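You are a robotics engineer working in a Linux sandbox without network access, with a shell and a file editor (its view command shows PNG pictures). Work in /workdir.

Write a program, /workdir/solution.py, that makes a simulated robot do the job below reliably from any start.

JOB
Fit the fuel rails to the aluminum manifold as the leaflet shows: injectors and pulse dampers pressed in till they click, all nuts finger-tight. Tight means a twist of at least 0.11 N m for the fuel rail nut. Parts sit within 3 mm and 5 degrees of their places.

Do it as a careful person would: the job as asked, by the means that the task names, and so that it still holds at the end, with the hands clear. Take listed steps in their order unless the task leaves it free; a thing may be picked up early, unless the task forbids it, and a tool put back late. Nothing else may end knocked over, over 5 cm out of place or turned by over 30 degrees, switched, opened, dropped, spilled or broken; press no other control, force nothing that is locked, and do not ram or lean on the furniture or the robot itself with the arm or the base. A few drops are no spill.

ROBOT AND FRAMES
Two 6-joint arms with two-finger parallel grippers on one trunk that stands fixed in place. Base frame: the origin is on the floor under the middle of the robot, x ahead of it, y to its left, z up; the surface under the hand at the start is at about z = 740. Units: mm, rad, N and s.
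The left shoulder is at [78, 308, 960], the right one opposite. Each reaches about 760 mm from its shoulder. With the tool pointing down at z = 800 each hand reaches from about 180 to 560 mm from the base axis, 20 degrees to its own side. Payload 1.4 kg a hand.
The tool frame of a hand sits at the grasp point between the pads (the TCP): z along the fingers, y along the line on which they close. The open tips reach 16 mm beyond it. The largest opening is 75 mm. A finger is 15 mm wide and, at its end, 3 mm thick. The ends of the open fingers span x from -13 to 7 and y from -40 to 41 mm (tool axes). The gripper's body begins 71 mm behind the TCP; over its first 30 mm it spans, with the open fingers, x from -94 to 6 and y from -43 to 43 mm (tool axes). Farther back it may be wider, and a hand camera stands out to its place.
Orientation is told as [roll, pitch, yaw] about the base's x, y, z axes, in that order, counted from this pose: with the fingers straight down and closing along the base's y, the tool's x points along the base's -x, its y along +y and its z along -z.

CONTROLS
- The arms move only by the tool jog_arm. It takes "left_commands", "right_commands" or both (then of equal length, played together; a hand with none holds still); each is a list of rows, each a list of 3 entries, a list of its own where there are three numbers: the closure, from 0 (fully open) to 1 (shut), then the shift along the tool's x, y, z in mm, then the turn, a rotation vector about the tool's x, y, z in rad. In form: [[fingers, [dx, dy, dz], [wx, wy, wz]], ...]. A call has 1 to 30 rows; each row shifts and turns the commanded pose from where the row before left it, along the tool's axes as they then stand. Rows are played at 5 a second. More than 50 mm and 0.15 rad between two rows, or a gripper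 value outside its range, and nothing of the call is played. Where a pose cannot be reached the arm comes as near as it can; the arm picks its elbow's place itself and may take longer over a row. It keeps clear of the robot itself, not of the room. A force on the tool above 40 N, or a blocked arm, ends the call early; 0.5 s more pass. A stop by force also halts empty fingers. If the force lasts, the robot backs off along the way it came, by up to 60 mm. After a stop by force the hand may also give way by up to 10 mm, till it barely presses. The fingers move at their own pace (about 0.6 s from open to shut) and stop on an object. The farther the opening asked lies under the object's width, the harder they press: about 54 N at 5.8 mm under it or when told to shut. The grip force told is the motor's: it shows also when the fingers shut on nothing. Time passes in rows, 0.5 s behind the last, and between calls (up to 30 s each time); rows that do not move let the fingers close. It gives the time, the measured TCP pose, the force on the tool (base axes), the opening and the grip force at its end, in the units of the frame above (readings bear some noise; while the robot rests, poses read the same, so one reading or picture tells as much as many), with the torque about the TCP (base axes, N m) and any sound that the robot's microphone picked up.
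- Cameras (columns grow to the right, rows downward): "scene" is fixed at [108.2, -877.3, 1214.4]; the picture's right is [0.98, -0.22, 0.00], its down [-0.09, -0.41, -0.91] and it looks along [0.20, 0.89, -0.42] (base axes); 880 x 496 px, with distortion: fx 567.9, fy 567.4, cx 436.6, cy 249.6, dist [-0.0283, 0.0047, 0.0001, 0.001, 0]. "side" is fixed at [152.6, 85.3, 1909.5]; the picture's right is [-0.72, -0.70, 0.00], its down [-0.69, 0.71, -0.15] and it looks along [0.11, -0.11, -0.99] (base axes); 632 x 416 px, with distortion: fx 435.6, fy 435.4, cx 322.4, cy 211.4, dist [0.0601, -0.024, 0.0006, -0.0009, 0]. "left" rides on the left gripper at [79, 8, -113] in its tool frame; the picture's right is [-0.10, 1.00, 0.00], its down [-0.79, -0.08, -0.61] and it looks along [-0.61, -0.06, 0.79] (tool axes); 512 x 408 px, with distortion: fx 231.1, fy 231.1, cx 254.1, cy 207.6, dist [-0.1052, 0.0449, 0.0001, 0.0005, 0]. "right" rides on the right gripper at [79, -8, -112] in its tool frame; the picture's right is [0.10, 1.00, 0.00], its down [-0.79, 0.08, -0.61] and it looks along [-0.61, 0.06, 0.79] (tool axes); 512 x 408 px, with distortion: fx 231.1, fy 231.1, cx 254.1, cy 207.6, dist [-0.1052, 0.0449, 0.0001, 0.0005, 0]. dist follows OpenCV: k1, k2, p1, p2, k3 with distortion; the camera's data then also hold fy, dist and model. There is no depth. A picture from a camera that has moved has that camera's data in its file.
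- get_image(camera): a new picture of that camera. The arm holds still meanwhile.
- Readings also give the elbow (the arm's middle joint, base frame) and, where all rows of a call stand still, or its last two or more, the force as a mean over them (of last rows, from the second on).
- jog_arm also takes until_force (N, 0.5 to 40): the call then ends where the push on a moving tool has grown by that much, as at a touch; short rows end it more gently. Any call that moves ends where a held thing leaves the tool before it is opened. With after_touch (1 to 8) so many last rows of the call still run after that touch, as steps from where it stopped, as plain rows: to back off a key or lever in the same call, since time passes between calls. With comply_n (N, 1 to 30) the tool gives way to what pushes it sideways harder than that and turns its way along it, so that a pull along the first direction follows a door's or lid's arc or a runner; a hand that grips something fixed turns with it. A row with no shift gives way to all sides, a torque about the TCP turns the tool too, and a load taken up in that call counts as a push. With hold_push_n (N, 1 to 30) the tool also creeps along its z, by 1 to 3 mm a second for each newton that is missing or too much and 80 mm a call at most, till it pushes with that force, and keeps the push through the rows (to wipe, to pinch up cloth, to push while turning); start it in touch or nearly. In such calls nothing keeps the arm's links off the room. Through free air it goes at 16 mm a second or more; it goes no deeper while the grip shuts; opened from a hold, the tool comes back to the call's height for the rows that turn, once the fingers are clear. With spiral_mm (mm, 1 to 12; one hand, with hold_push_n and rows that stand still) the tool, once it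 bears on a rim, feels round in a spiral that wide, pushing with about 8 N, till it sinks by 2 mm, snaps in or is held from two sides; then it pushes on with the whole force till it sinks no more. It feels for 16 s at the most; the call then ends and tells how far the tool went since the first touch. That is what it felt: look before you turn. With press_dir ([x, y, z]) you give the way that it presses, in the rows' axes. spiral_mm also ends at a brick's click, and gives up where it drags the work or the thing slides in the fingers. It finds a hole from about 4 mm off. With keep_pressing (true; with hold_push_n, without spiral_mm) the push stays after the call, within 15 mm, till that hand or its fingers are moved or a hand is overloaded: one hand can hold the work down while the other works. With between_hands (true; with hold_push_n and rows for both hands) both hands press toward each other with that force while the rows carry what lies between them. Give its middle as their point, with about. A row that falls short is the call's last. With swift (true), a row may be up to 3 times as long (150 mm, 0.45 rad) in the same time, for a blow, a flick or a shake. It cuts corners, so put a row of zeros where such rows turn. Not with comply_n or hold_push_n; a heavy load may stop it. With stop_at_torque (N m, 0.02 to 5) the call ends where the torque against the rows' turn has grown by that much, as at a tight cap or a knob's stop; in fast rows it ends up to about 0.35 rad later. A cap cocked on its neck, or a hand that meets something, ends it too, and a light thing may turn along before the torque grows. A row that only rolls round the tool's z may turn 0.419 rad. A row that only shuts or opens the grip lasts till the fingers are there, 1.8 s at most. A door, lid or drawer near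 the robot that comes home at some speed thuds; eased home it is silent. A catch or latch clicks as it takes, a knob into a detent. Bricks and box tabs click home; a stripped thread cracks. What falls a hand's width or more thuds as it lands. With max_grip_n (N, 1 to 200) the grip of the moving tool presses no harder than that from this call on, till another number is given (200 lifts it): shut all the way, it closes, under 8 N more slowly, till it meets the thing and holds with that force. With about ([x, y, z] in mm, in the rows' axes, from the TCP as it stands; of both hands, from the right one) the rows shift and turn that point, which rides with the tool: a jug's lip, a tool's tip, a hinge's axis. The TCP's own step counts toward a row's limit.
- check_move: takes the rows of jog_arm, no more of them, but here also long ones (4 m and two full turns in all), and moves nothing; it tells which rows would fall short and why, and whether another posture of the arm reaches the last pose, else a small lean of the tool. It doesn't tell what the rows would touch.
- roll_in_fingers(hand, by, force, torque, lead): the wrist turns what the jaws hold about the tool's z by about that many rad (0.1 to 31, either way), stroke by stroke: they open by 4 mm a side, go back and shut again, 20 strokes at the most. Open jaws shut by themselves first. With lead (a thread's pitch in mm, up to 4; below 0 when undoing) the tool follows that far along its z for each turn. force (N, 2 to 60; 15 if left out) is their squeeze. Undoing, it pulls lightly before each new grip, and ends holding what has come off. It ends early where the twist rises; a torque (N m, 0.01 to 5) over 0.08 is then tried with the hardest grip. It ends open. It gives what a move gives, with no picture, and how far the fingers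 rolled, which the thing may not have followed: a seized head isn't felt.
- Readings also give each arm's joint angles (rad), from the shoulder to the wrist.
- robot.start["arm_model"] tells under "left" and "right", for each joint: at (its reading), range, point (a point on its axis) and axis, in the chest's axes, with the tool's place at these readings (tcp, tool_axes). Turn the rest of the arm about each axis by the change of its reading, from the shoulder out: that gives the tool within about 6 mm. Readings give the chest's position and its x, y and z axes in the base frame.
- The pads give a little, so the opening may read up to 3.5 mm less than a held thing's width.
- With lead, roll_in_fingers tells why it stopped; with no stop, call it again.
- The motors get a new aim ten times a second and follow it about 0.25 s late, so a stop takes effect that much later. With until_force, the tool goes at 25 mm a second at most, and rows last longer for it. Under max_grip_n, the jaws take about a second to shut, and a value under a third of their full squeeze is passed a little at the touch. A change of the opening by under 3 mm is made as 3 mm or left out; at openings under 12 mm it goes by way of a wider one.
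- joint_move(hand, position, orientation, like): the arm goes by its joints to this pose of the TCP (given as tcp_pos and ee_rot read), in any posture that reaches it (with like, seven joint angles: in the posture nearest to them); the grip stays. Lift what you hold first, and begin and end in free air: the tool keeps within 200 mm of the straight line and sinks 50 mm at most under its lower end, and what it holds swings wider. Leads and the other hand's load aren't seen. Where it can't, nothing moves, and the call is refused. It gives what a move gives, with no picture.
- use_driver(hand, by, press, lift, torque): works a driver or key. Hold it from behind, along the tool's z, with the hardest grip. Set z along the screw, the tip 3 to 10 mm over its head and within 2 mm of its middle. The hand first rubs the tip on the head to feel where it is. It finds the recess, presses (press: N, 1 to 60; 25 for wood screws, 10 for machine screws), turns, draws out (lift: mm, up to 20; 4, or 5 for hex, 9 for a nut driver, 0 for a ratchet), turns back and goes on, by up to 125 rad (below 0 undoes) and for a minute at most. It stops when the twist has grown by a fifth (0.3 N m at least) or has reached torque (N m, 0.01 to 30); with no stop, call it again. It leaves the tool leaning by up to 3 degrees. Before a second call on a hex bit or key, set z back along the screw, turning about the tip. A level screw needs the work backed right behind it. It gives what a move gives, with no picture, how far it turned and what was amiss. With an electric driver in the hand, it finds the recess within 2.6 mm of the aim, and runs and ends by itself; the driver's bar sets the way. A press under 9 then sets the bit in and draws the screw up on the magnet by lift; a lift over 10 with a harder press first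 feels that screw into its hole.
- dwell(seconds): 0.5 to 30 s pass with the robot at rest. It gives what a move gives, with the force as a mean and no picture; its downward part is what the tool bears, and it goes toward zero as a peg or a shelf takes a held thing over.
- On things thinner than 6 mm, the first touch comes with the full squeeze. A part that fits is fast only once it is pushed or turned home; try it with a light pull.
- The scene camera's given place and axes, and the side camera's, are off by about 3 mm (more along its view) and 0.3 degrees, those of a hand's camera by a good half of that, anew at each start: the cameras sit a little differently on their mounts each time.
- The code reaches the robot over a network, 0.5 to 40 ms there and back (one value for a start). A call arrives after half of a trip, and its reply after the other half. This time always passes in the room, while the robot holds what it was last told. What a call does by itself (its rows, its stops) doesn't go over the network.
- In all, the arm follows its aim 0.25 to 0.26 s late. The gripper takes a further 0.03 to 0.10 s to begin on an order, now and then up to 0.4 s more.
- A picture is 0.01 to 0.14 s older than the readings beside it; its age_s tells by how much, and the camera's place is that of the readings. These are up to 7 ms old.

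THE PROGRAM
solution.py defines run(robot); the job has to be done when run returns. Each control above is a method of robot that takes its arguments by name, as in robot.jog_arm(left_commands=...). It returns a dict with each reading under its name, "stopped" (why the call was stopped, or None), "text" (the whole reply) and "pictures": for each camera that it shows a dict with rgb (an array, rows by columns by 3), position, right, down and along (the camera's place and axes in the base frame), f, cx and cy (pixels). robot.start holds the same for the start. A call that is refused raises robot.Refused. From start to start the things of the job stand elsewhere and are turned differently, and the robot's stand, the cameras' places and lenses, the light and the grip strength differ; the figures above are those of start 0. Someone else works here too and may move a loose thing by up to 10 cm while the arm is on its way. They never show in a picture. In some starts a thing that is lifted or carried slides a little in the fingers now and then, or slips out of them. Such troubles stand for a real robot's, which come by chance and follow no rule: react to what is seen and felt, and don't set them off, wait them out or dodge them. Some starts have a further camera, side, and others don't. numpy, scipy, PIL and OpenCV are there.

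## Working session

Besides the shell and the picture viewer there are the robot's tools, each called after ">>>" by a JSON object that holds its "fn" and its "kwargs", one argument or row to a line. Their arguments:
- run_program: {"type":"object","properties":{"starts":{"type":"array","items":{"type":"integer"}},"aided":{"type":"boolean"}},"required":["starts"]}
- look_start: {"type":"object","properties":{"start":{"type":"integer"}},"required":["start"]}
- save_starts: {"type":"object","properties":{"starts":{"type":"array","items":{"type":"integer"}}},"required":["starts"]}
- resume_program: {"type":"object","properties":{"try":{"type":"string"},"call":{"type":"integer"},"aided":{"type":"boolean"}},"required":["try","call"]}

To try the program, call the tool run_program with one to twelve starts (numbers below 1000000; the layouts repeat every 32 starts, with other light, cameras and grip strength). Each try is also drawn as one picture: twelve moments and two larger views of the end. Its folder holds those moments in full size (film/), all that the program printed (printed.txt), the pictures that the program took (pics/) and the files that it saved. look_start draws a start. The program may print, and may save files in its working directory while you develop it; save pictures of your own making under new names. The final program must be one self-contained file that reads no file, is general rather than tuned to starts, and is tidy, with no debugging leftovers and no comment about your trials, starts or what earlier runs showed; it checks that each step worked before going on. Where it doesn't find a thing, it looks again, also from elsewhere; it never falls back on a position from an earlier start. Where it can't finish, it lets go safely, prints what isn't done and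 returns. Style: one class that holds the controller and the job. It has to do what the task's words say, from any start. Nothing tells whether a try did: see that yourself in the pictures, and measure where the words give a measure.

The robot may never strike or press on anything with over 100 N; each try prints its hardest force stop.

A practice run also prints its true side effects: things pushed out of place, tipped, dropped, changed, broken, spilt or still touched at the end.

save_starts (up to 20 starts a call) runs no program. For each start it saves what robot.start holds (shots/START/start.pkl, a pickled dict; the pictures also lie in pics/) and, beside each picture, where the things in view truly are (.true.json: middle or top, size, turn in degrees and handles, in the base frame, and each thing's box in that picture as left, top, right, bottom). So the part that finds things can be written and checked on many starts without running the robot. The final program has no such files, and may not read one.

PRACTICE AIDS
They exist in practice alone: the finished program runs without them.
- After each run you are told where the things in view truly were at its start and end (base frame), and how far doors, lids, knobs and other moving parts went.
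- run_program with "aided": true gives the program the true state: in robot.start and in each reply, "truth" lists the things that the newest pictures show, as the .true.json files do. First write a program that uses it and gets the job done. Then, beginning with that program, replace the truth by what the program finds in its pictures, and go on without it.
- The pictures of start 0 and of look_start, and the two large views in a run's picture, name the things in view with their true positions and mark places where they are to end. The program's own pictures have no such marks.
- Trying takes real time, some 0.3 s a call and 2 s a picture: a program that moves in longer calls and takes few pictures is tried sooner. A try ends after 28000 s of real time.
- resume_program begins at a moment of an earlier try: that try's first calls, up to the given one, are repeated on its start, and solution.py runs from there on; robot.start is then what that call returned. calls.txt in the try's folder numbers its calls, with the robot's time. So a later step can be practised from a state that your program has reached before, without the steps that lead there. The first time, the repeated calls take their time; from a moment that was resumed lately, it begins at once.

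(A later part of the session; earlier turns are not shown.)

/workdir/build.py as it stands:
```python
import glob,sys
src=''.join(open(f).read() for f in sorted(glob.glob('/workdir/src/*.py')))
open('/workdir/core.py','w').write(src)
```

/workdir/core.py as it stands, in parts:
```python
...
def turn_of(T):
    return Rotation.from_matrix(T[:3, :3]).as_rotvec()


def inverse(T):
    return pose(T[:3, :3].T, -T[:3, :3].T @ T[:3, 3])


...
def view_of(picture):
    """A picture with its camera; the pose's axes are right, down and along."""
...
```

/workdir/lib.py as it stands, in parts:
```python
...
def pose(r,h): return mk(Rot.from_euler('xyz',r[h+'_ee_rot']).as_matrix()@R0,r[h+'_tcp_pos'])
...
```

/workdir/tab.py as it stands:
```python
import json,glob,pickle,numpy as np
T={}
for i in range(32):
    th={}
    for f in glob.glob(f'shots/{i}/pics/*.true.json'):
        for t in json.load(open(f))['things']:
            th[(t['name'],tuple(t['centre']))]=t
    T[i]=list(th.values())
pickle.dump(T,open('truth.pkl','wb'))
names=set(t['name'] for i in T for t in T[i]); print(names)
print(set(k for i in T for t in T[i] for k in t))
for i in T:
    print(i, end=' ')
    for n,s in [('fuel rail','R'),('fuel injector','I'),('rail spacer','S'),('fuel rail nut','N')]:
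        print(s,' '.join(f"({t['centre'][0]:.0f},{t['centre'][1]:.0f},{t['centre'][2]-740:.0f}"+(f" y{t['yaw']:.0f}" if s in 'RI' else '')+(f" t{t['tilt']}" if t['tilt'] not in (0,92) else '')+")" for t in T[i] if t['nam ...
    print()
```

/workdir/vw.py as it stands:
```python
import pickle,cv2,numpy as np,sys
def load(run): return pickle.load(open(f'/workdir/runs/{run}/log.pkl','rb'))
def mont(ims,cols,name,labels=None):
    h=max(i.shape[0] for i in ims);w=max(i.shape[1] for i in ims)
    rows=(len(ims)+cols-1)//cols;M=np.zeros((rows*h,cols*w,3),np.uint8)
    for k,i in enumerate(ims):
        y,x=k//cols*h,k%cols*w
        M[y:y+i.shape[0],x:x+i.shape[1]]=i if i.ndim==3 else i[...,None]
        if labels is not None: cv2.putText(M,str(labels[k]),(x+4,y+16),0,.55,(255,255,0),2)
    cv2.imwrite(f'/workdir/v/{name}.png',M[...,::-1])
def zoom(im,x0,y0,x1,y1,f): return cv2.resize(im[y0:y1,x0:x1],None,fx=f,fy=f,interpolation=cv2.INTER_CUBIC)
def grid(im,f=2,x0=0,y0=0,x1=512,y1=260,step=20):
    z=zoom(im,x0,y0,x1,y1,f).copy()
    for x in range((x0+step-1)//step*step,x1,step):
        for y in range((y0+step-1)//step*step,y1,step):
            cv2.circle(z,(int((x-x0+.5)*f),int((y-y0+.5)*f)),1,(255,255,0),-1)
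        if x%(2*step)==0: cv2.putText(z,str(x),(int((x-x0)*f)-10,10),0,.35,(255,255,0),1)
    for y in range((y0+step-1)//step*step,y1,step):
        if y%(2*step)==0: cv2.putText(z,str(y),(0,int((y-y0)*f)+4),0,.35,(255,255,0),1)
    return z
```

View /workdir/start0/pics/000_scene.png

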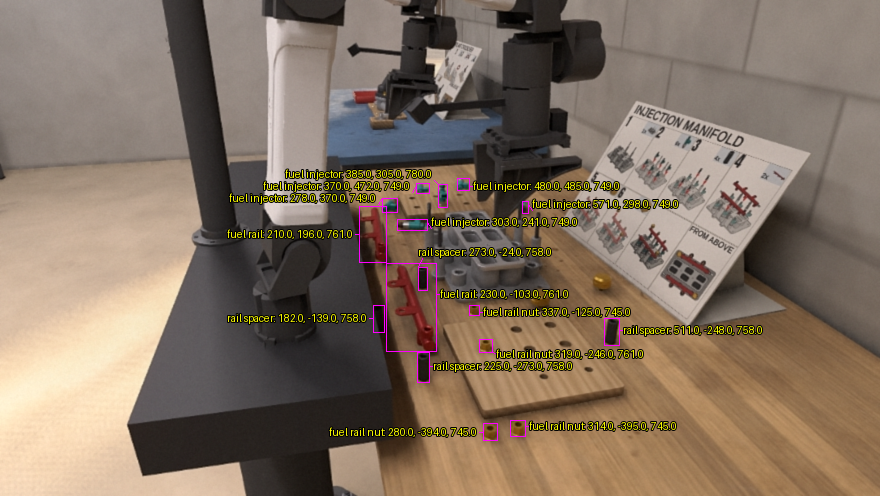

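```bash
cd /workdir; python tab.py | cut -c1-420; cat solution.py
```

```text
{'fuel rail nut', 'pulse damper', 'fuel injector', 'fuel rail', 'rail spacer'}
{'name', 'yaw', 'tilt', 'box', 'centre', 'foot_top_z', 'size'}
0 R (210,196,21 y-94) (230,-103,21 y-90) I (480,485,9 y-16) (571,298,9 y160) (303,241,9 y75) (385,305,40 y-90) (278,370,9 y-32) (370,472,9 y-8) S (225,-273,18) (182,-139,18) (273,-24,18) (511,-248,18) N (280,-394,5) (319,-246,21) (314,-395,5) (337,-125,5) 
1 R (197,80,21 y-87) (206,-225,21 y-92) I (563,303,9 y-18) (308,145,9 y29) (422,358,9 y-117) (519,196,9 y-37) (227,258,9 y-104) (292,387,9 y74) S (370,-227,18) (566,-190,18) (256,-444,18) (572,-369,18) N (474,-325,21) (333,-324,21) (431,-492,5) (528,-330,5) 
2 R (233,205,21 y-90) (229,-103,21 y-93) I (654,238,9 y-33) (562,248,9 y49) (221,384,9 y-52) (339,467,9 y-89) (513,439,9 y-89) (342,235,9 y-84) S (397,-425,18) (539,-190,18) (527,-283,18) (340,-381,18) N (423,-122,5) (333,-224,21) (505,-239,5) (386,-130,5) 
3 R (204,352,21 y-92) (226,-128,21 y-80) I (283,380,9 y-129) (491,394,9 y-140) (595,253,9 y-170) (592,47,9 y33) (384,397,9 y-123) (224,130,9 y-49) S (439,-451,18) (571,-319,18) (508,-299,18) (250,-318,18) N (405,-414,7 t99) (333,-274,21) (524,-415,5) (475,-449,5) 
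4 R (303,221,21 y-95) (301,-66,21 y-87) I (646,294,9 y160) (585,483,9 y99) (380,252,9 y-164) (471,450,9 y-115) (636,404,9 y141) (316,416,9 y-81) S (657,89,18) (714,10,18) (340,-354,18) (493,-421,18) N (360,-269,5) (433,-224,21) (531,-158,21) (410,-406,5) 
5 R (280,247,21 y-90) (267,-61,21 y-87) I (222,188,9 y166) (267,512,9 y69) (308,420,9 y-52) (603,326,9 y-49) (596,455,9 y-97) (316,332,9 y159) S (689,-125,18) (431,-86,18) (581,-155,18) (469,-346,18) N (570,-284,5) (383,-174,21) (458,-229,21) (402,-343,5) 
6 R (223,135,21 y-90) (239,-160,21 y-88) I (339,431,9 y-104) (292,175,9 y-15) (508,412,9 y-152) (667,228,9 y-48) (555,266,9 y-47) (220,334,9 y-174) S (550,-332,18) (517,-439,18) (219,-442,18) (185,-225,18) N (237,-335,5) (333,-274,21) (442,-344,21) (431,-205,21) 
7 R (207,185,21 y-85) (214,-147,21 y-81) I (570,300,9 y-131) (470,417,9 y132) (475,210,9 y96) (380,187,9 y34) (578,160,9 y-82) (266,325,9 y174) S (420,-170,18) (251,-430,18) (222,-363,18) (531,-245,18) N (362,-189,5) (333,-274,21) (414,-452,5) (230,-308,5) 
8 R (367,59,21 y95) (385,-221,21 y-93) I (709,66,9 y16) (467,79,9 y-135) (386,259,9 y140) (544,341,9 y84) (690,-66,9 y-111) (628,78,9 y-8) S (330,-226,18) (700,-286,18) (751,-386,18) (624,-555,18) N (329,-147,5) (495,-393,21) (606,-282,5) (456,-454,21) 
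9 R (383,210,21 y-84) (368,-73,21 y95) I (633,239,9 y86) (394,400,9 y-63) (704,454,9 y44) (477,474,9 y-148) (662,307,9 y-164) (590,502,9 y-66) S (440,-119,18) (690,-328,18) (360,-246,18) (411,-434,18) N (449,-154,21) (483,-224,21) (445,-192,21) (683,-162,5) 
10 R (220,55,21 y85) (230,-261,21 y-88) I (382,298,9 y-148) (512,335,9 y11) (551,111,9 y-23) (309,100,9 y80) (210,263,9 y-8) (635,156,9 y21) S (547,-229,18) (337,-279,18) (526,-348,7 t90) (248,-417,18) N (506,-399,5) (347,-379,21) (428,-363,21) (308,-476,21) 
11 R (318,43,21 y75) (295,-411,21 y-88) I (429,282,9 y-132) (657,238,9 y-99) (533,76,9 y-106) (628,115,9 y-124) (559,323,9 y34) (428,88,9 y36) S (620,-410,18) (679,-160,18) (612,-346,18) (633,-98,18) N (368,-478,5) (433,-374,21) (436,-463,21) (375,-389,5) 
12 R (260,162,21 y-88) (280,-153,21 y-90) I (311,354,9 y16) (419,190,9 y107) (443,387,9 y-98) (337,211,9 y-8) (607,182,9 y-74) (567,278,9 y170) S (555,-292,18) (264,-363,18) (277,-323,18) (564,-372,18) N (425,-170,5) (377,-271,21) (339,-306,21) (235,-252,5) 
13 R (219,253,21 y-87) (214,-69,21 y-90) I (525,353,9 y162) (421,251,9 y63) (297,257,9 y29) (417,476,9 y90) (571,53,9 y105) (595,244,9 y97) S (271,-404,18) (252,-227,18) (423,-240,20) (537,-117,18) N (371,-211,21) (333,-224,21) (336,-310,21) (507,-291,5) 
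14 R (364,389,21 y-80) (380,-53,21 y-90) I (477,295,9 y77) (350,126,9 y179) (372,210,9 y-11) (685,136,9 y-135) (569,510,9 y64) (706,246,9 y17) S (469,-76,18) (565,-371,18) (403,-211,18) (529,-333,18) N (695,-211,5) (483,-174,21) (550,-102,21) (613,-315,5) 
15 R (273,298,21 y96) (259,-191,21 y83) I (459,490,9 y-81) (591,270,9 y158) (605,449,9 y-82) (656,325,9 y176) (419,240,9 y110) (605,356,9 y31) S (608,55,18) (334,-125,18) (329,-207,18) (563,-154,18) N (248,22,5) (383,-224,21) (502,-318,21) (570,-374,5) 
16 R (310,142,21 y-82) (339,-161,21 y-88) I (393,398,9 y56) (308,329,9 y100) (686,358,9 y30) (536,201,9 y75) (526,419,9 y176) (627,227,9 y176) S (280,-15,18) (557,-454,18) (612,-199,18) (555,-185,18) N (414,-414,7 t99) (433,-274,21) (361,-397,5) (603,-317,5) 
17 R (225,126,21 y-93) (223,-237,21 y-95) I (522,334,9 y-177) (376,197,9 y63) (556,3,9 y-63) (366,442,9 y91) (429,416,9 y167) (525,271,9 y86) S (228,-39,18) (353,-462,18) (557,-82,18) (363,-417,18) N (511,-305,8 t95) (356,-263,21) (396,-231,21) (535,-397,5) 
18 R (273,148,21 y-81) (265,-141,21 y-79) I (284,329,9 y56) (533,185,9 y-66) (311,407,9 y161) (448,440,9 y57) (625,333,9 y-62) (566,259,9 y94) S (670,-219,18) (275,-413,18) (311,-308,18) (413,-414,18) N (528,-277,21) (383,-274,21) (363,-464,5) (540,-421,5) 
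19 R (317,29,21 y-98) (342,-311,21 y-92) I (442,330,9 y144) (615,308,9 y-66) (491,95,9 y104) (627,154,9 y-142) (630,80,9 y82) (343,228,9 y-12) S (657,-152,18) (336,-481,18) (552,-282,18) (628,-452,18) N (602,-390,5) (433,-374,21) (602,-324,5) (485,-315,21) 
20 R (231,40,21 y-92) (197,-244,21 y-88) I (413,314,9 y-107) (517,300,9 y-101) (224,248,9 y-154) (324,309,9 y110) (525,130,9 y171) (625,222,9 y81) S (549,-37,18) (254,-375,18) (220,-524,18) (545,-317,18) N (320,-279,5) (333,-374,21) (508,-459,5) (490,-435,8 t102) 
21 R (226,191,21 y-87) (215,-105,21 y-94) I (219,352,9 y22) (323,225,9 y-133) (320,438,9 y-112) (634,410,9 y51) (557,219,9 y177) (443,231,9 y-111) S (588,-6,18) (656,-184,18) (370,-433,18) (247,-310,18) N (273,-321,8 t99) (333,-224,21) (354,-131,5) (452,-158,21) 
22 R (253,181,21 y90) (206,-123,21 y-88) I (523,380,9 y102) (450,565,9 y-3) (544,309,9 y62) (556,156,9 y-38) (206,528,9 y148) (237,364,9 y-164) S (420,-385,18) (542,-30,18) (411,-348,18) (311,-341,18) N (193,64,5) (333,-174,21) (530,-105,5) 
23 R (279,27,21 y-93) (286,-255,21 y-86) I (456,70,9 y-49) (661,99,9 y-130) (286,243,9 y-74) (583,319,9 y45) (690,70,9 y66) (445,320,9 y83) S (562,-528,18) (579,-408,18) (444,-570,18) (585,-484,18) N (224,-285,5) (383,-374,21) (378,-283,5) (575,-275,5) 
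24 R (268,245,21 y-86) (294,-40,21 y-90) I (593,284,9 y119) (605,473,9 y110) (376,280,9 y172) (245,457,9 y-161) (521,512,9 y50) (406,515,9 y17) S (245,13,18) (443,-190,26) (243,-122,18) (307,-312,18) N (562,-204,5) (383,-174,21) (565,-285,5) (509,-70,5) 
25 R (233,82,21 y-88) (202,-210,21 y-89) I (569,270,9 y77) (553,53,9 y-170) (243,319,9 y115) (575,179,9 y59) (415,126,9 y-160) (635,335,9 y-12) S (615,-375,18) (251,-356,18) (293,-226,18) (588,-300,18) N (532,-122,5) (333,-324,21) (500,-332,5) (352,-474,5 t180) 
26 R (209,236,21 y-91) (208,-53,21 y-95) I (245,415,9 y-7) (355,496,9 y89) (573,416,9 y-106) (567,116,9 y-31) (336,277,9 y-111) (552,321,9 y-1) S (484,-359,18) (290,-85,18) (587,-144,18) (536,-70,18) N (539,31,5) (333,-174,21) (431,-283,21) (357,-367,5) 
27 R (258,274,21 y106) (249,-105,21 y-91) I (552,363,9 y-167) (604,32,9 y9) (416,192,9 y40) (369,268,40 y-66) (562,281,9 y44) (588,201,9 y37) S (242,-311,18) (353,-436,18) (437,-486,18) (634,-266,18) N (593,-388,5) (384,-261,21) (537,-262,8 t93) (484,-208,21) 
28 R (296,205,21 y-87) (261,-190,21 y-81) I (541,338,9 y162) (620,40,9 y-69) (256,396,9 y-27) (461,485,9 y-8) (658,336,9 y78) (629,218,9 y-24) S (447,-457,18) (293,-7,18) (292,-366,18) (450,-131,18) N (227,-9,5) (383,-224,21) (592,-207,5) (310,-293,5 t180) 
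29 R (296,244,21 y88) (327,-123,21 y-96) I (553,465,9 y76) (316,437,9 y142) (675,311,9 y-108) (749,246,9 y38) (447,238,9 y-100) (371,298,9 y-44) S (319,-310,18) (643,-367,18) (407,-394,18) (702,-80,18) N (330,78,5) (433,-224,21) (462,-136,5) (355,-318,5) 
30 R (206,101,21 y-91) (238,-192,21 y-90) I (577,89,9 y-156) (375,388,9 y107) (414,146,9 y67) (258,333,9 y-44) (499,168,9 y142) (559,317,9 y-111) S (565,-371,18) (216,-467,18) (595,-410,18) (559,5,18) N (460,-224,5 t180) (333,-324,21) (423,-419,21) (172,-274,5) 
31 R (351,347,21 y-89) (380,-53,21 y-90) I (518,550,9 y116) (677,177,9 y148) (676,329,9 y-74) (423,492,9 y43) (454,295,9 y20) (424,373,9 y-24) S (711,-140,18) (382,171,18) (611,-356,18) (547,-82,18) N (323,136,5) (481,-195,21) (474,-164,21) (333,-4,5) 
import sys; sys.path.insert(0,'/workdir')
from lib import *
def run(robot):
    sys.stdout=open('out.txt','w')
    b=Bot(robot);rng=np.random.default_rng(1)
    c=np.array([404,38,790.])
    def go(h,T,tag,cams=None):
        if b.joints(h,T,tail=1) is None: return
        if 'out of reach' in b.r['text']:
            print(h,T[:3,3],ik(h,T),[x for x in b.r['text'].split('\n') if 'out of reach' in x]);b.cmd[h]=b.T(h)
        for cam in cams or [h]: b.shot(cam,tag)
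    for h in ('right','left'):
        s=SIDE[h];n=0
        while n<40:
            p=c+[rng.uniform(-90,90),rng.uniform(-40,170)*s,rng.uniform(120,220)]
            T=tool(p,rng.uniform(-1.6,.6)*s,rng.uniform(0,1.),rng.uniform(-2,2))
            a=ik(h,T,.05)
            if a is None: continue
            C=T@b.mount[h];x=app(inv(C),c)
            if x[2]<100 or abs(x[0]/x[2])>.6 or not -.7<x[1]/x[2]<-.1 or C[0,3]<250 or C[2,3]<930 or app(T,[-94,0,-71])[2]<930: continue
            go(h,T,'cal');n+=1
        # small steps back and forth in each joint
        T=tool(c+[0,s*90,130],-s*.7,.3);go(h,T,'cal');a=ik(h,T)
        for j in range(6):
            for d in (.06,0,-.06,0):
                e=np.zeros(6);e[j]=d;go(h,fk(h,a+e),f'j{j}')
        go(h,tool([330,s*330,950]),'home')
    # the right hand in front of the left camera
    go('right',tool([400,-50,900],.6,.2),'r',['right'])
    for p,yaw,pit,roll in [([390,130,930],-1.5,1.,0),([340,110,930],-1.1,1.,0),([420,120,900],-1.5,1.1,0)]:
        go('left',tool(p,yaw,pit,roll),'grip',['left'])
    for roll in (-1.5,-.7,0,.7,1.5):
        go('right',tool([410,-30,900],.6,.2,roll),'grip',['right','left','scene'])
    go('right',tool([410,-30,900],.6,.2,0),'grip',['right'])
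    for g in (.3,.6,.8,1):
        b.play('right',[b.cmd['right']]*3,g);b.shot('right','close');b.shot('left','close')
    b.save()
```

```bash
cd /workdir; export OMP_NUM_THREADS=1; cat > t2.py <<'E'
from vw import *
L=load('006_start0')
idx=[14,16,18,20,24,26,29,31,33,39,40,41,42,43,44,45]
mont([L[i]['pic']['rgb'][:300] for i in idx],4,'a',idx)
E
python t2.py
```

```text
(no output)
```

View /workdir/v/a.png

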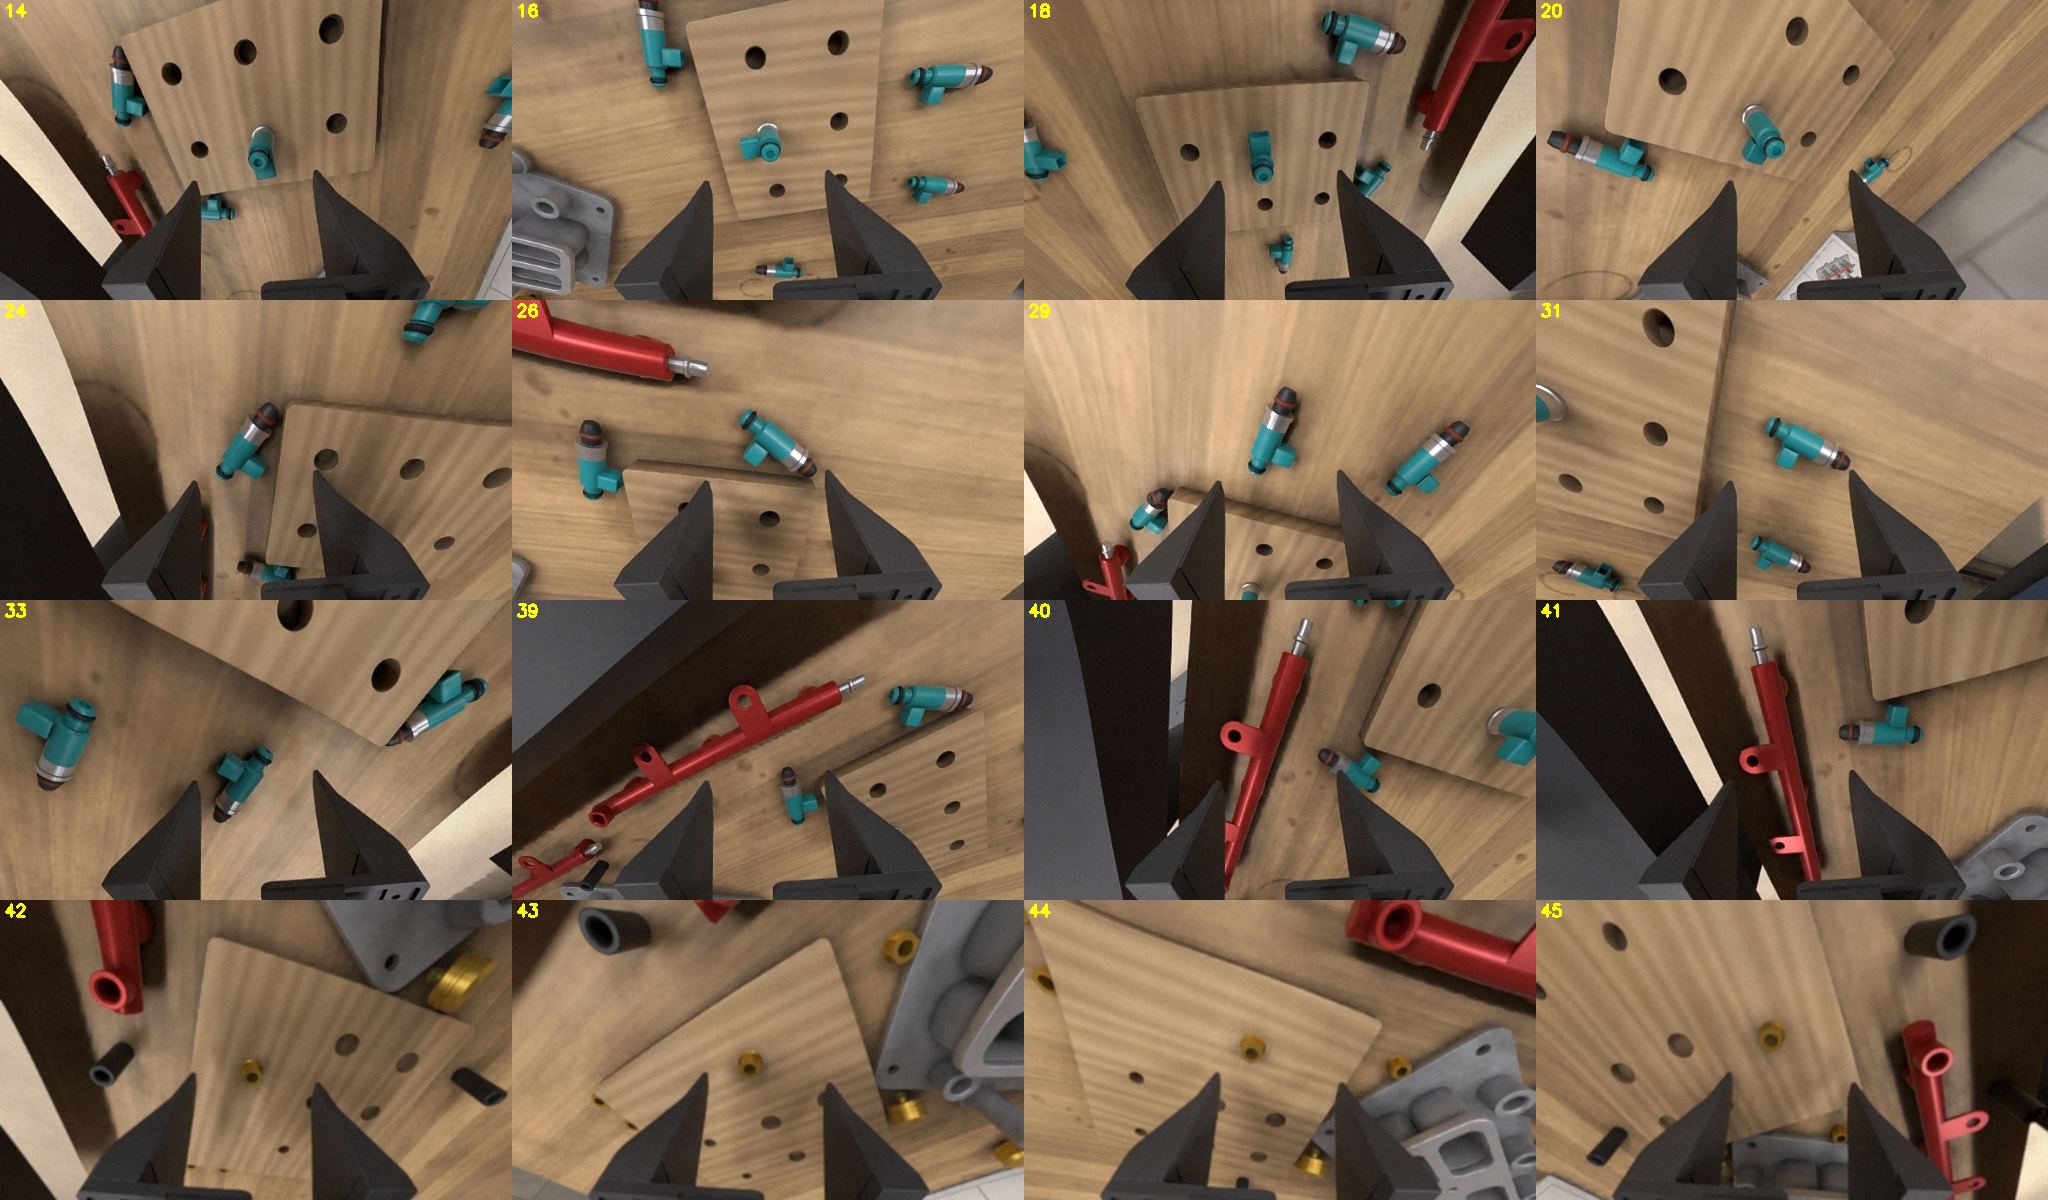

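```bash
cd /workdir; export OMP_NUM_THREADS=1; cat > t2.py <<'E'
from vw import *
L=load('006_start0')
g=lambda i,x,y,r=55,f=4.5:zoom(L[i]['pic']['rgb'],max(x-r,0),max(y-r,0),max(x-r,0)+2*r,max(y-r,0)+2*r,f)
mont([g(29,272,135),g(26,268,145),g(33,55,140),g(16,440,80),g(42,455,85),g(43,390,205),g(43,105,40),g(43,385,45),g(42,110,85),g(45,400,160),g(39,245,115),g(40,270,55)],4,'a')
E
python t2.py
```

```text
(no output)
```

View /workdir/v/a.png

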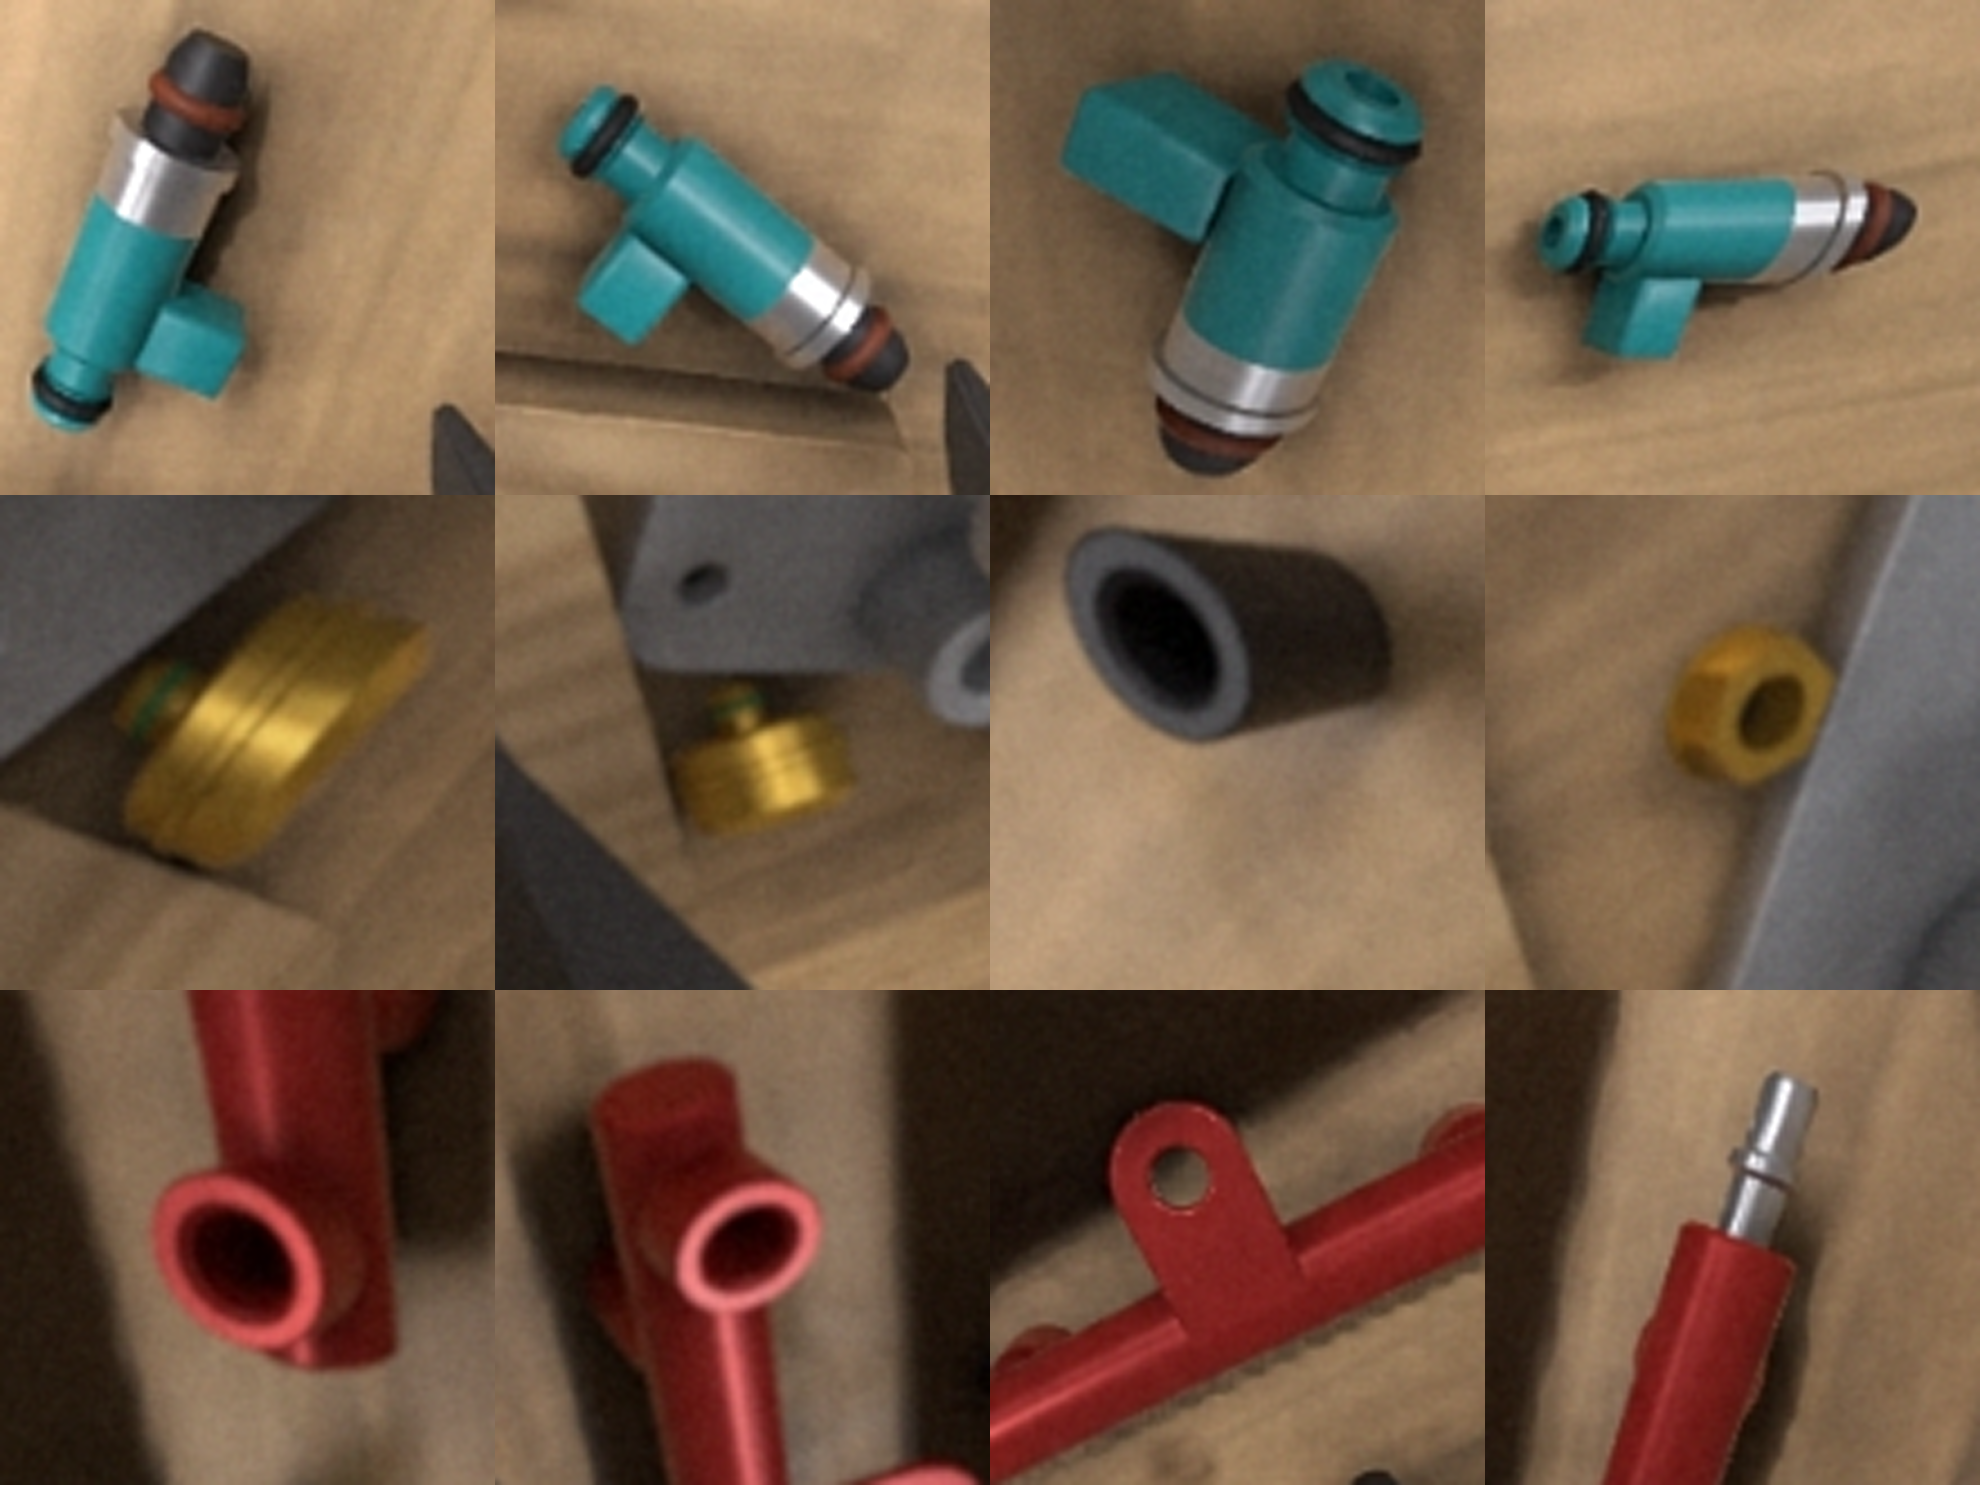

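```bash
cd /workdir; export OMP_NUM_THREADS=1; ls v; cat > t2.py <<'E'
from vw import *
L=load('007_start0')
for i in range(130,160): print(i,L[i]['cam'],L[i]['tag'],L[i]['r']['right_gripper_width'],end=' | ')
idx=[i for i in range(133,160) if L[i]['cam']=='left'][:12]
mont([L[i]['pic']['rgb'][:330] for i in idx],4,'a',idx)
E
python t2.py
```

```text
a.png
b.png
leaf.png
m0.png
m1.png
m2.png
m3.png
130 left j5 75.0 | 131 left home 75.0 | 132 right r 75.0 | 133 left grip 75.0 | 134 left grip 75.0 | 135 left grip 75.0 | 136 right grip 75.0 | 137 left grip 75.0 | 138 scene grip 75.0 | 139 right grip 75.0 | 140 left grip 75.0 | 141 scene grip 75.0 | 142 right grip 75.0 | 143 left grip 75.0 | 144 scene grip 75.0 | 145 right grip 75.0 | 146 left grip 75.0 | 147 scene grip 75.0 | 148 right grip 75.0 | 149 left grip 75.0 | 150 scene grip 75.0 | 151 right grip 75.0 | 152 right close 53.0 | 153 left close 53.0 | 154 right close 30.1 | 155 left close 30.1 | 156 right close 14.9 | 157 left close 14.9 | 158 right close 0.0 | 159 left close 0.0 | 
```

View /workdir/v/a.png

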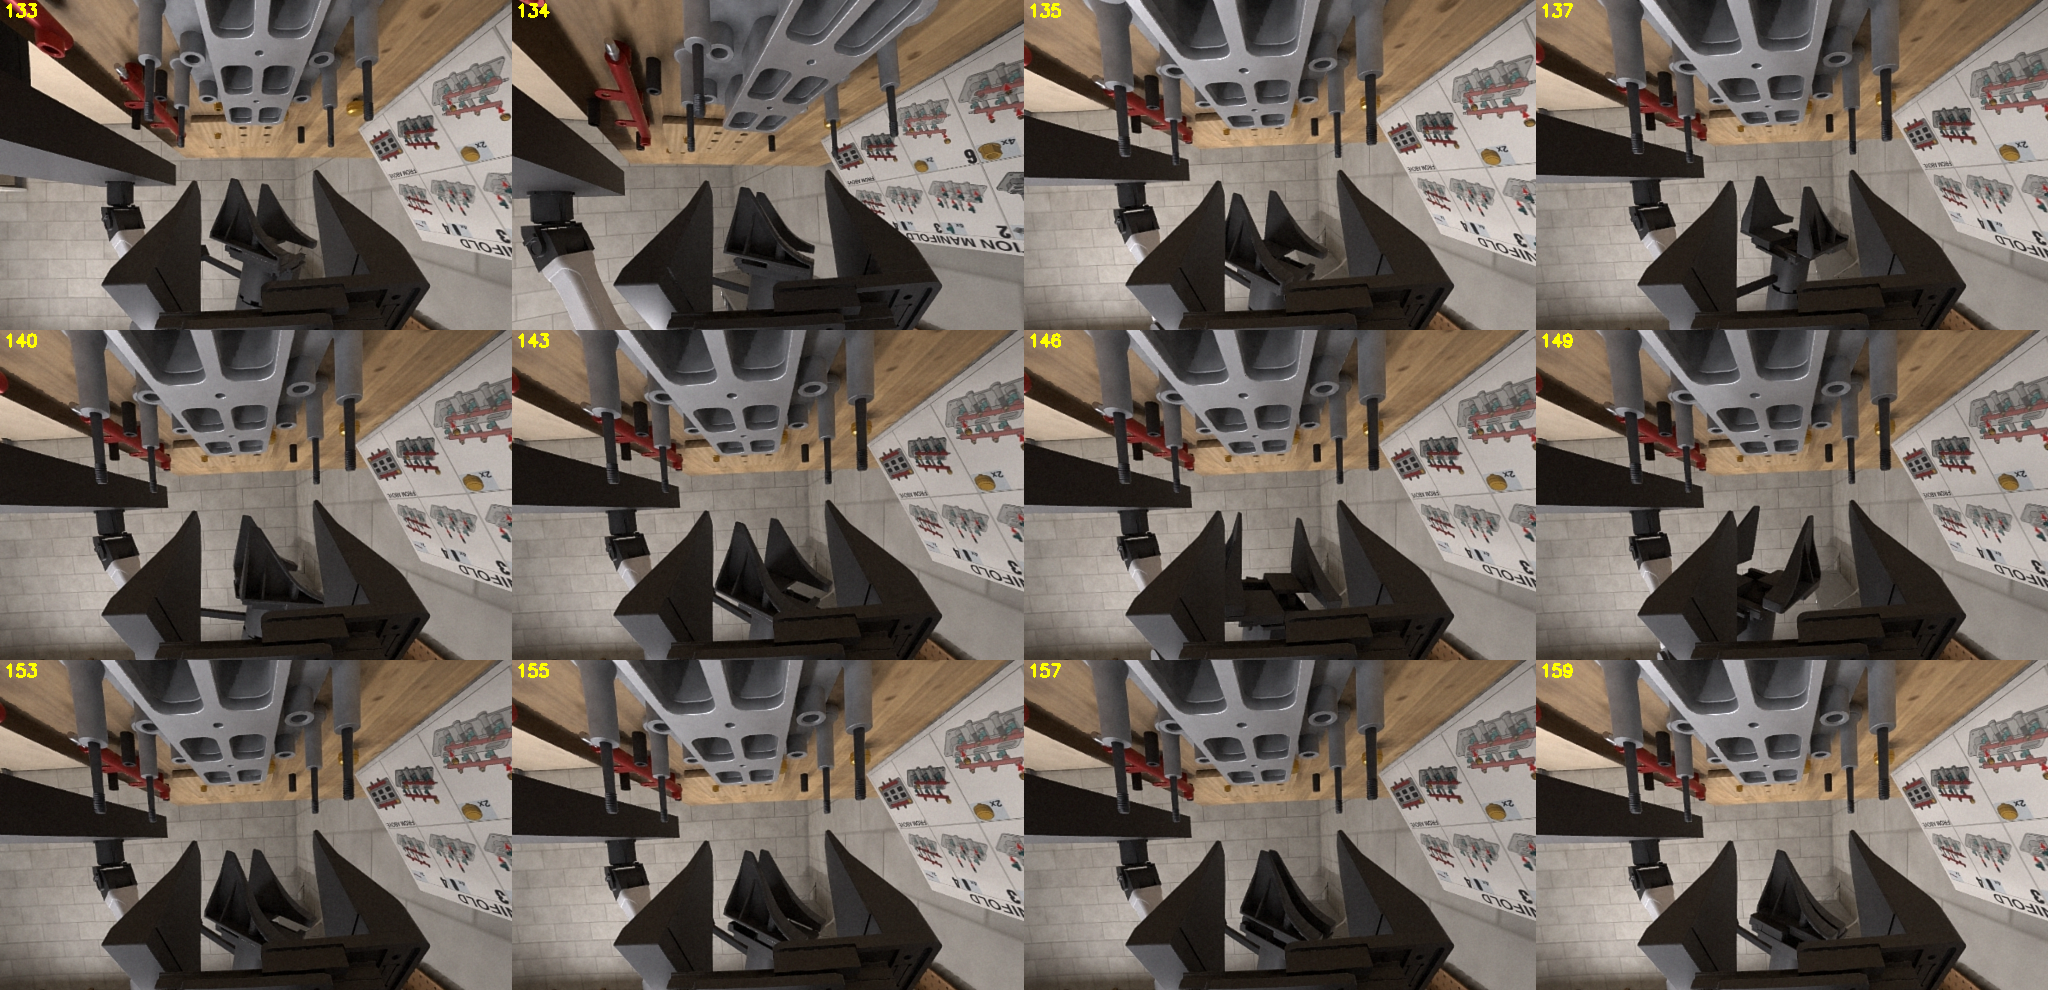

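View /workdir/v/leaf.png

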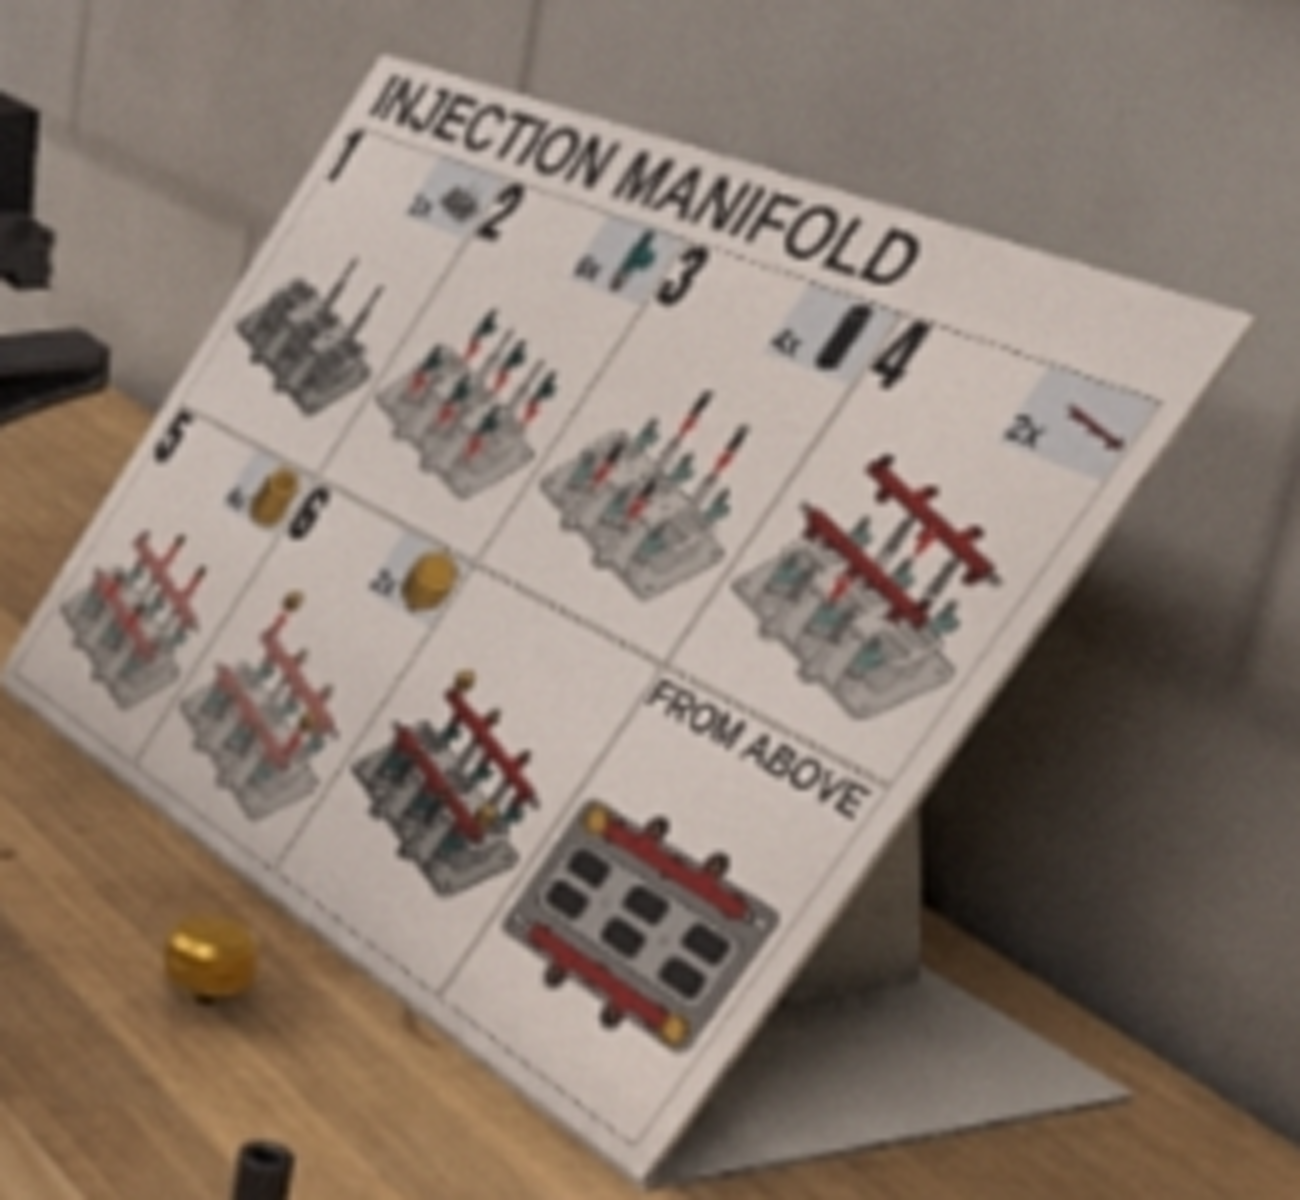

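```bash
cd /workdir; export OMP_NUM_THREADS=1; cat cal4.py | head -80; cat > t2.py <<'E'
from dev import *
import lib
for h in ('left','right'):
    A=[]
    for i in range(32):
        s=pickle.load(open(f'shots/{i}/start.pkl','rb'));p=s['pictures'][h]
        M=inverse(lib.pose(s,h))@view_of(p).pose
        A.append(np.r_[M[:3,3],np.degrees(turn_of(M)),p['f'],p['cx'],p['cy'],p['dist'][:2],p['rgb'].shape[:2]])
    A=np.array(A);print(h,A.mean(0),A.std(0),sep='\n')
ims=[]
for i in range(12):
    s=pickle.load(open(f'shots/{i}/start.pkl','rb'));ims.append(s['pictures']['left' if i%2 else 'right']['rgb'])
mont(ims,4,'a',range(12))
E
python t2.py
```

```text
from dev import *
import lib
D=pickle.load(open('cal7b.pkl','rb'));mount=pickle.load(open('cal7.pkl','rb'))[1]
S=[d for d in D if d['tag'] not in('close',)]
sc=90/88
for name,use in (('+mount',[0,1,2,3,4]),):
    def f(x):
        TM=nudged(shift(400,50,745.5),np.r_[x[60:63]*100,0,0,x[63]]);out=[]
        p={h:x[30*k:30*k+30].reshape(5,6)*np.array([i in use for i in range(5)])[:,None] for k,h in enumerate(('left','right'))}
        for d in S:
            h=d['h'];y=p[h];C=d['cam'].copy();C[:3,3]*=sc*(1+x[64])
            out.append(difference(shift(y[2][:3]*100)@turn(y[2][3:]*[1,1,0],np.array([60,300*lib.SIDE[h],920.]))@lib.fk(h,d['a']+y[0]+y[1]*d['g']/10+y[3]*np.tanh(d['e']/.002))@nudged(mount[h],y[4]*[100,100,100,1,1,1]),TM@C)*[1,1,1,400,400,400])
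        return np.concatenate(out+[x[:60]*np.tile(np.repeat([5,5,10,30,50],6),2),x[60:]*[1000,1000,100,5000,300]])
    x=np.zeros(65)
    for it in range(6):
        r=f(x);J=np.array([(f(x+1e-5*e)-r)/1e-5 for e in np.eye(65)]).T;w=1/np.sqrt(1+(r/(1 if it>1 else 100))**2)
        x-=np.linalg.lstsq(J*w[:,None],r*w,rcond=None)[0]
    r=f(x)[:6*len(S)].reshape(-1,6)
    print(name,'rms',np.sqrt(np.mean(r**2,0))*[1,1,1,.143,.143,.143],'man',x[60:]*[100,100,100,57,100])
    if name in('+mount','nosign'):
        for k in (0,1): print((x[30*k:30*k+30].reshape(5,6)*np.array([[57.3]*6]*2+[[100]*3+[57.3]*3]+[[57.3]*6]+[[100]*3+[57.3]*3]))[use])
print(np.array([d['g'] for d in S]).mean(0),np.array([d['g'] for d in S]).std(0))
left
[  79.01    7.66 -112.15  -28.44  -31.36   91.77  231.1   254.1   207.6    -0.11    0.04  408.    512.  ]
[0.69 0.68 0.16 0.06 0.07 0.06 0.   0.   0.   0.   0.   0.   0.  ]
right
[  78.91   -7.68 -112.39  -30.56  -27.72   81.11  231.1   254.1   207.6    -0.11    0.04  408.    512.  ]
[0.51 0.63 0.18 0.06 0.06 0.07 0.   0.   0.   0.   0.   0.   0.  ]
```

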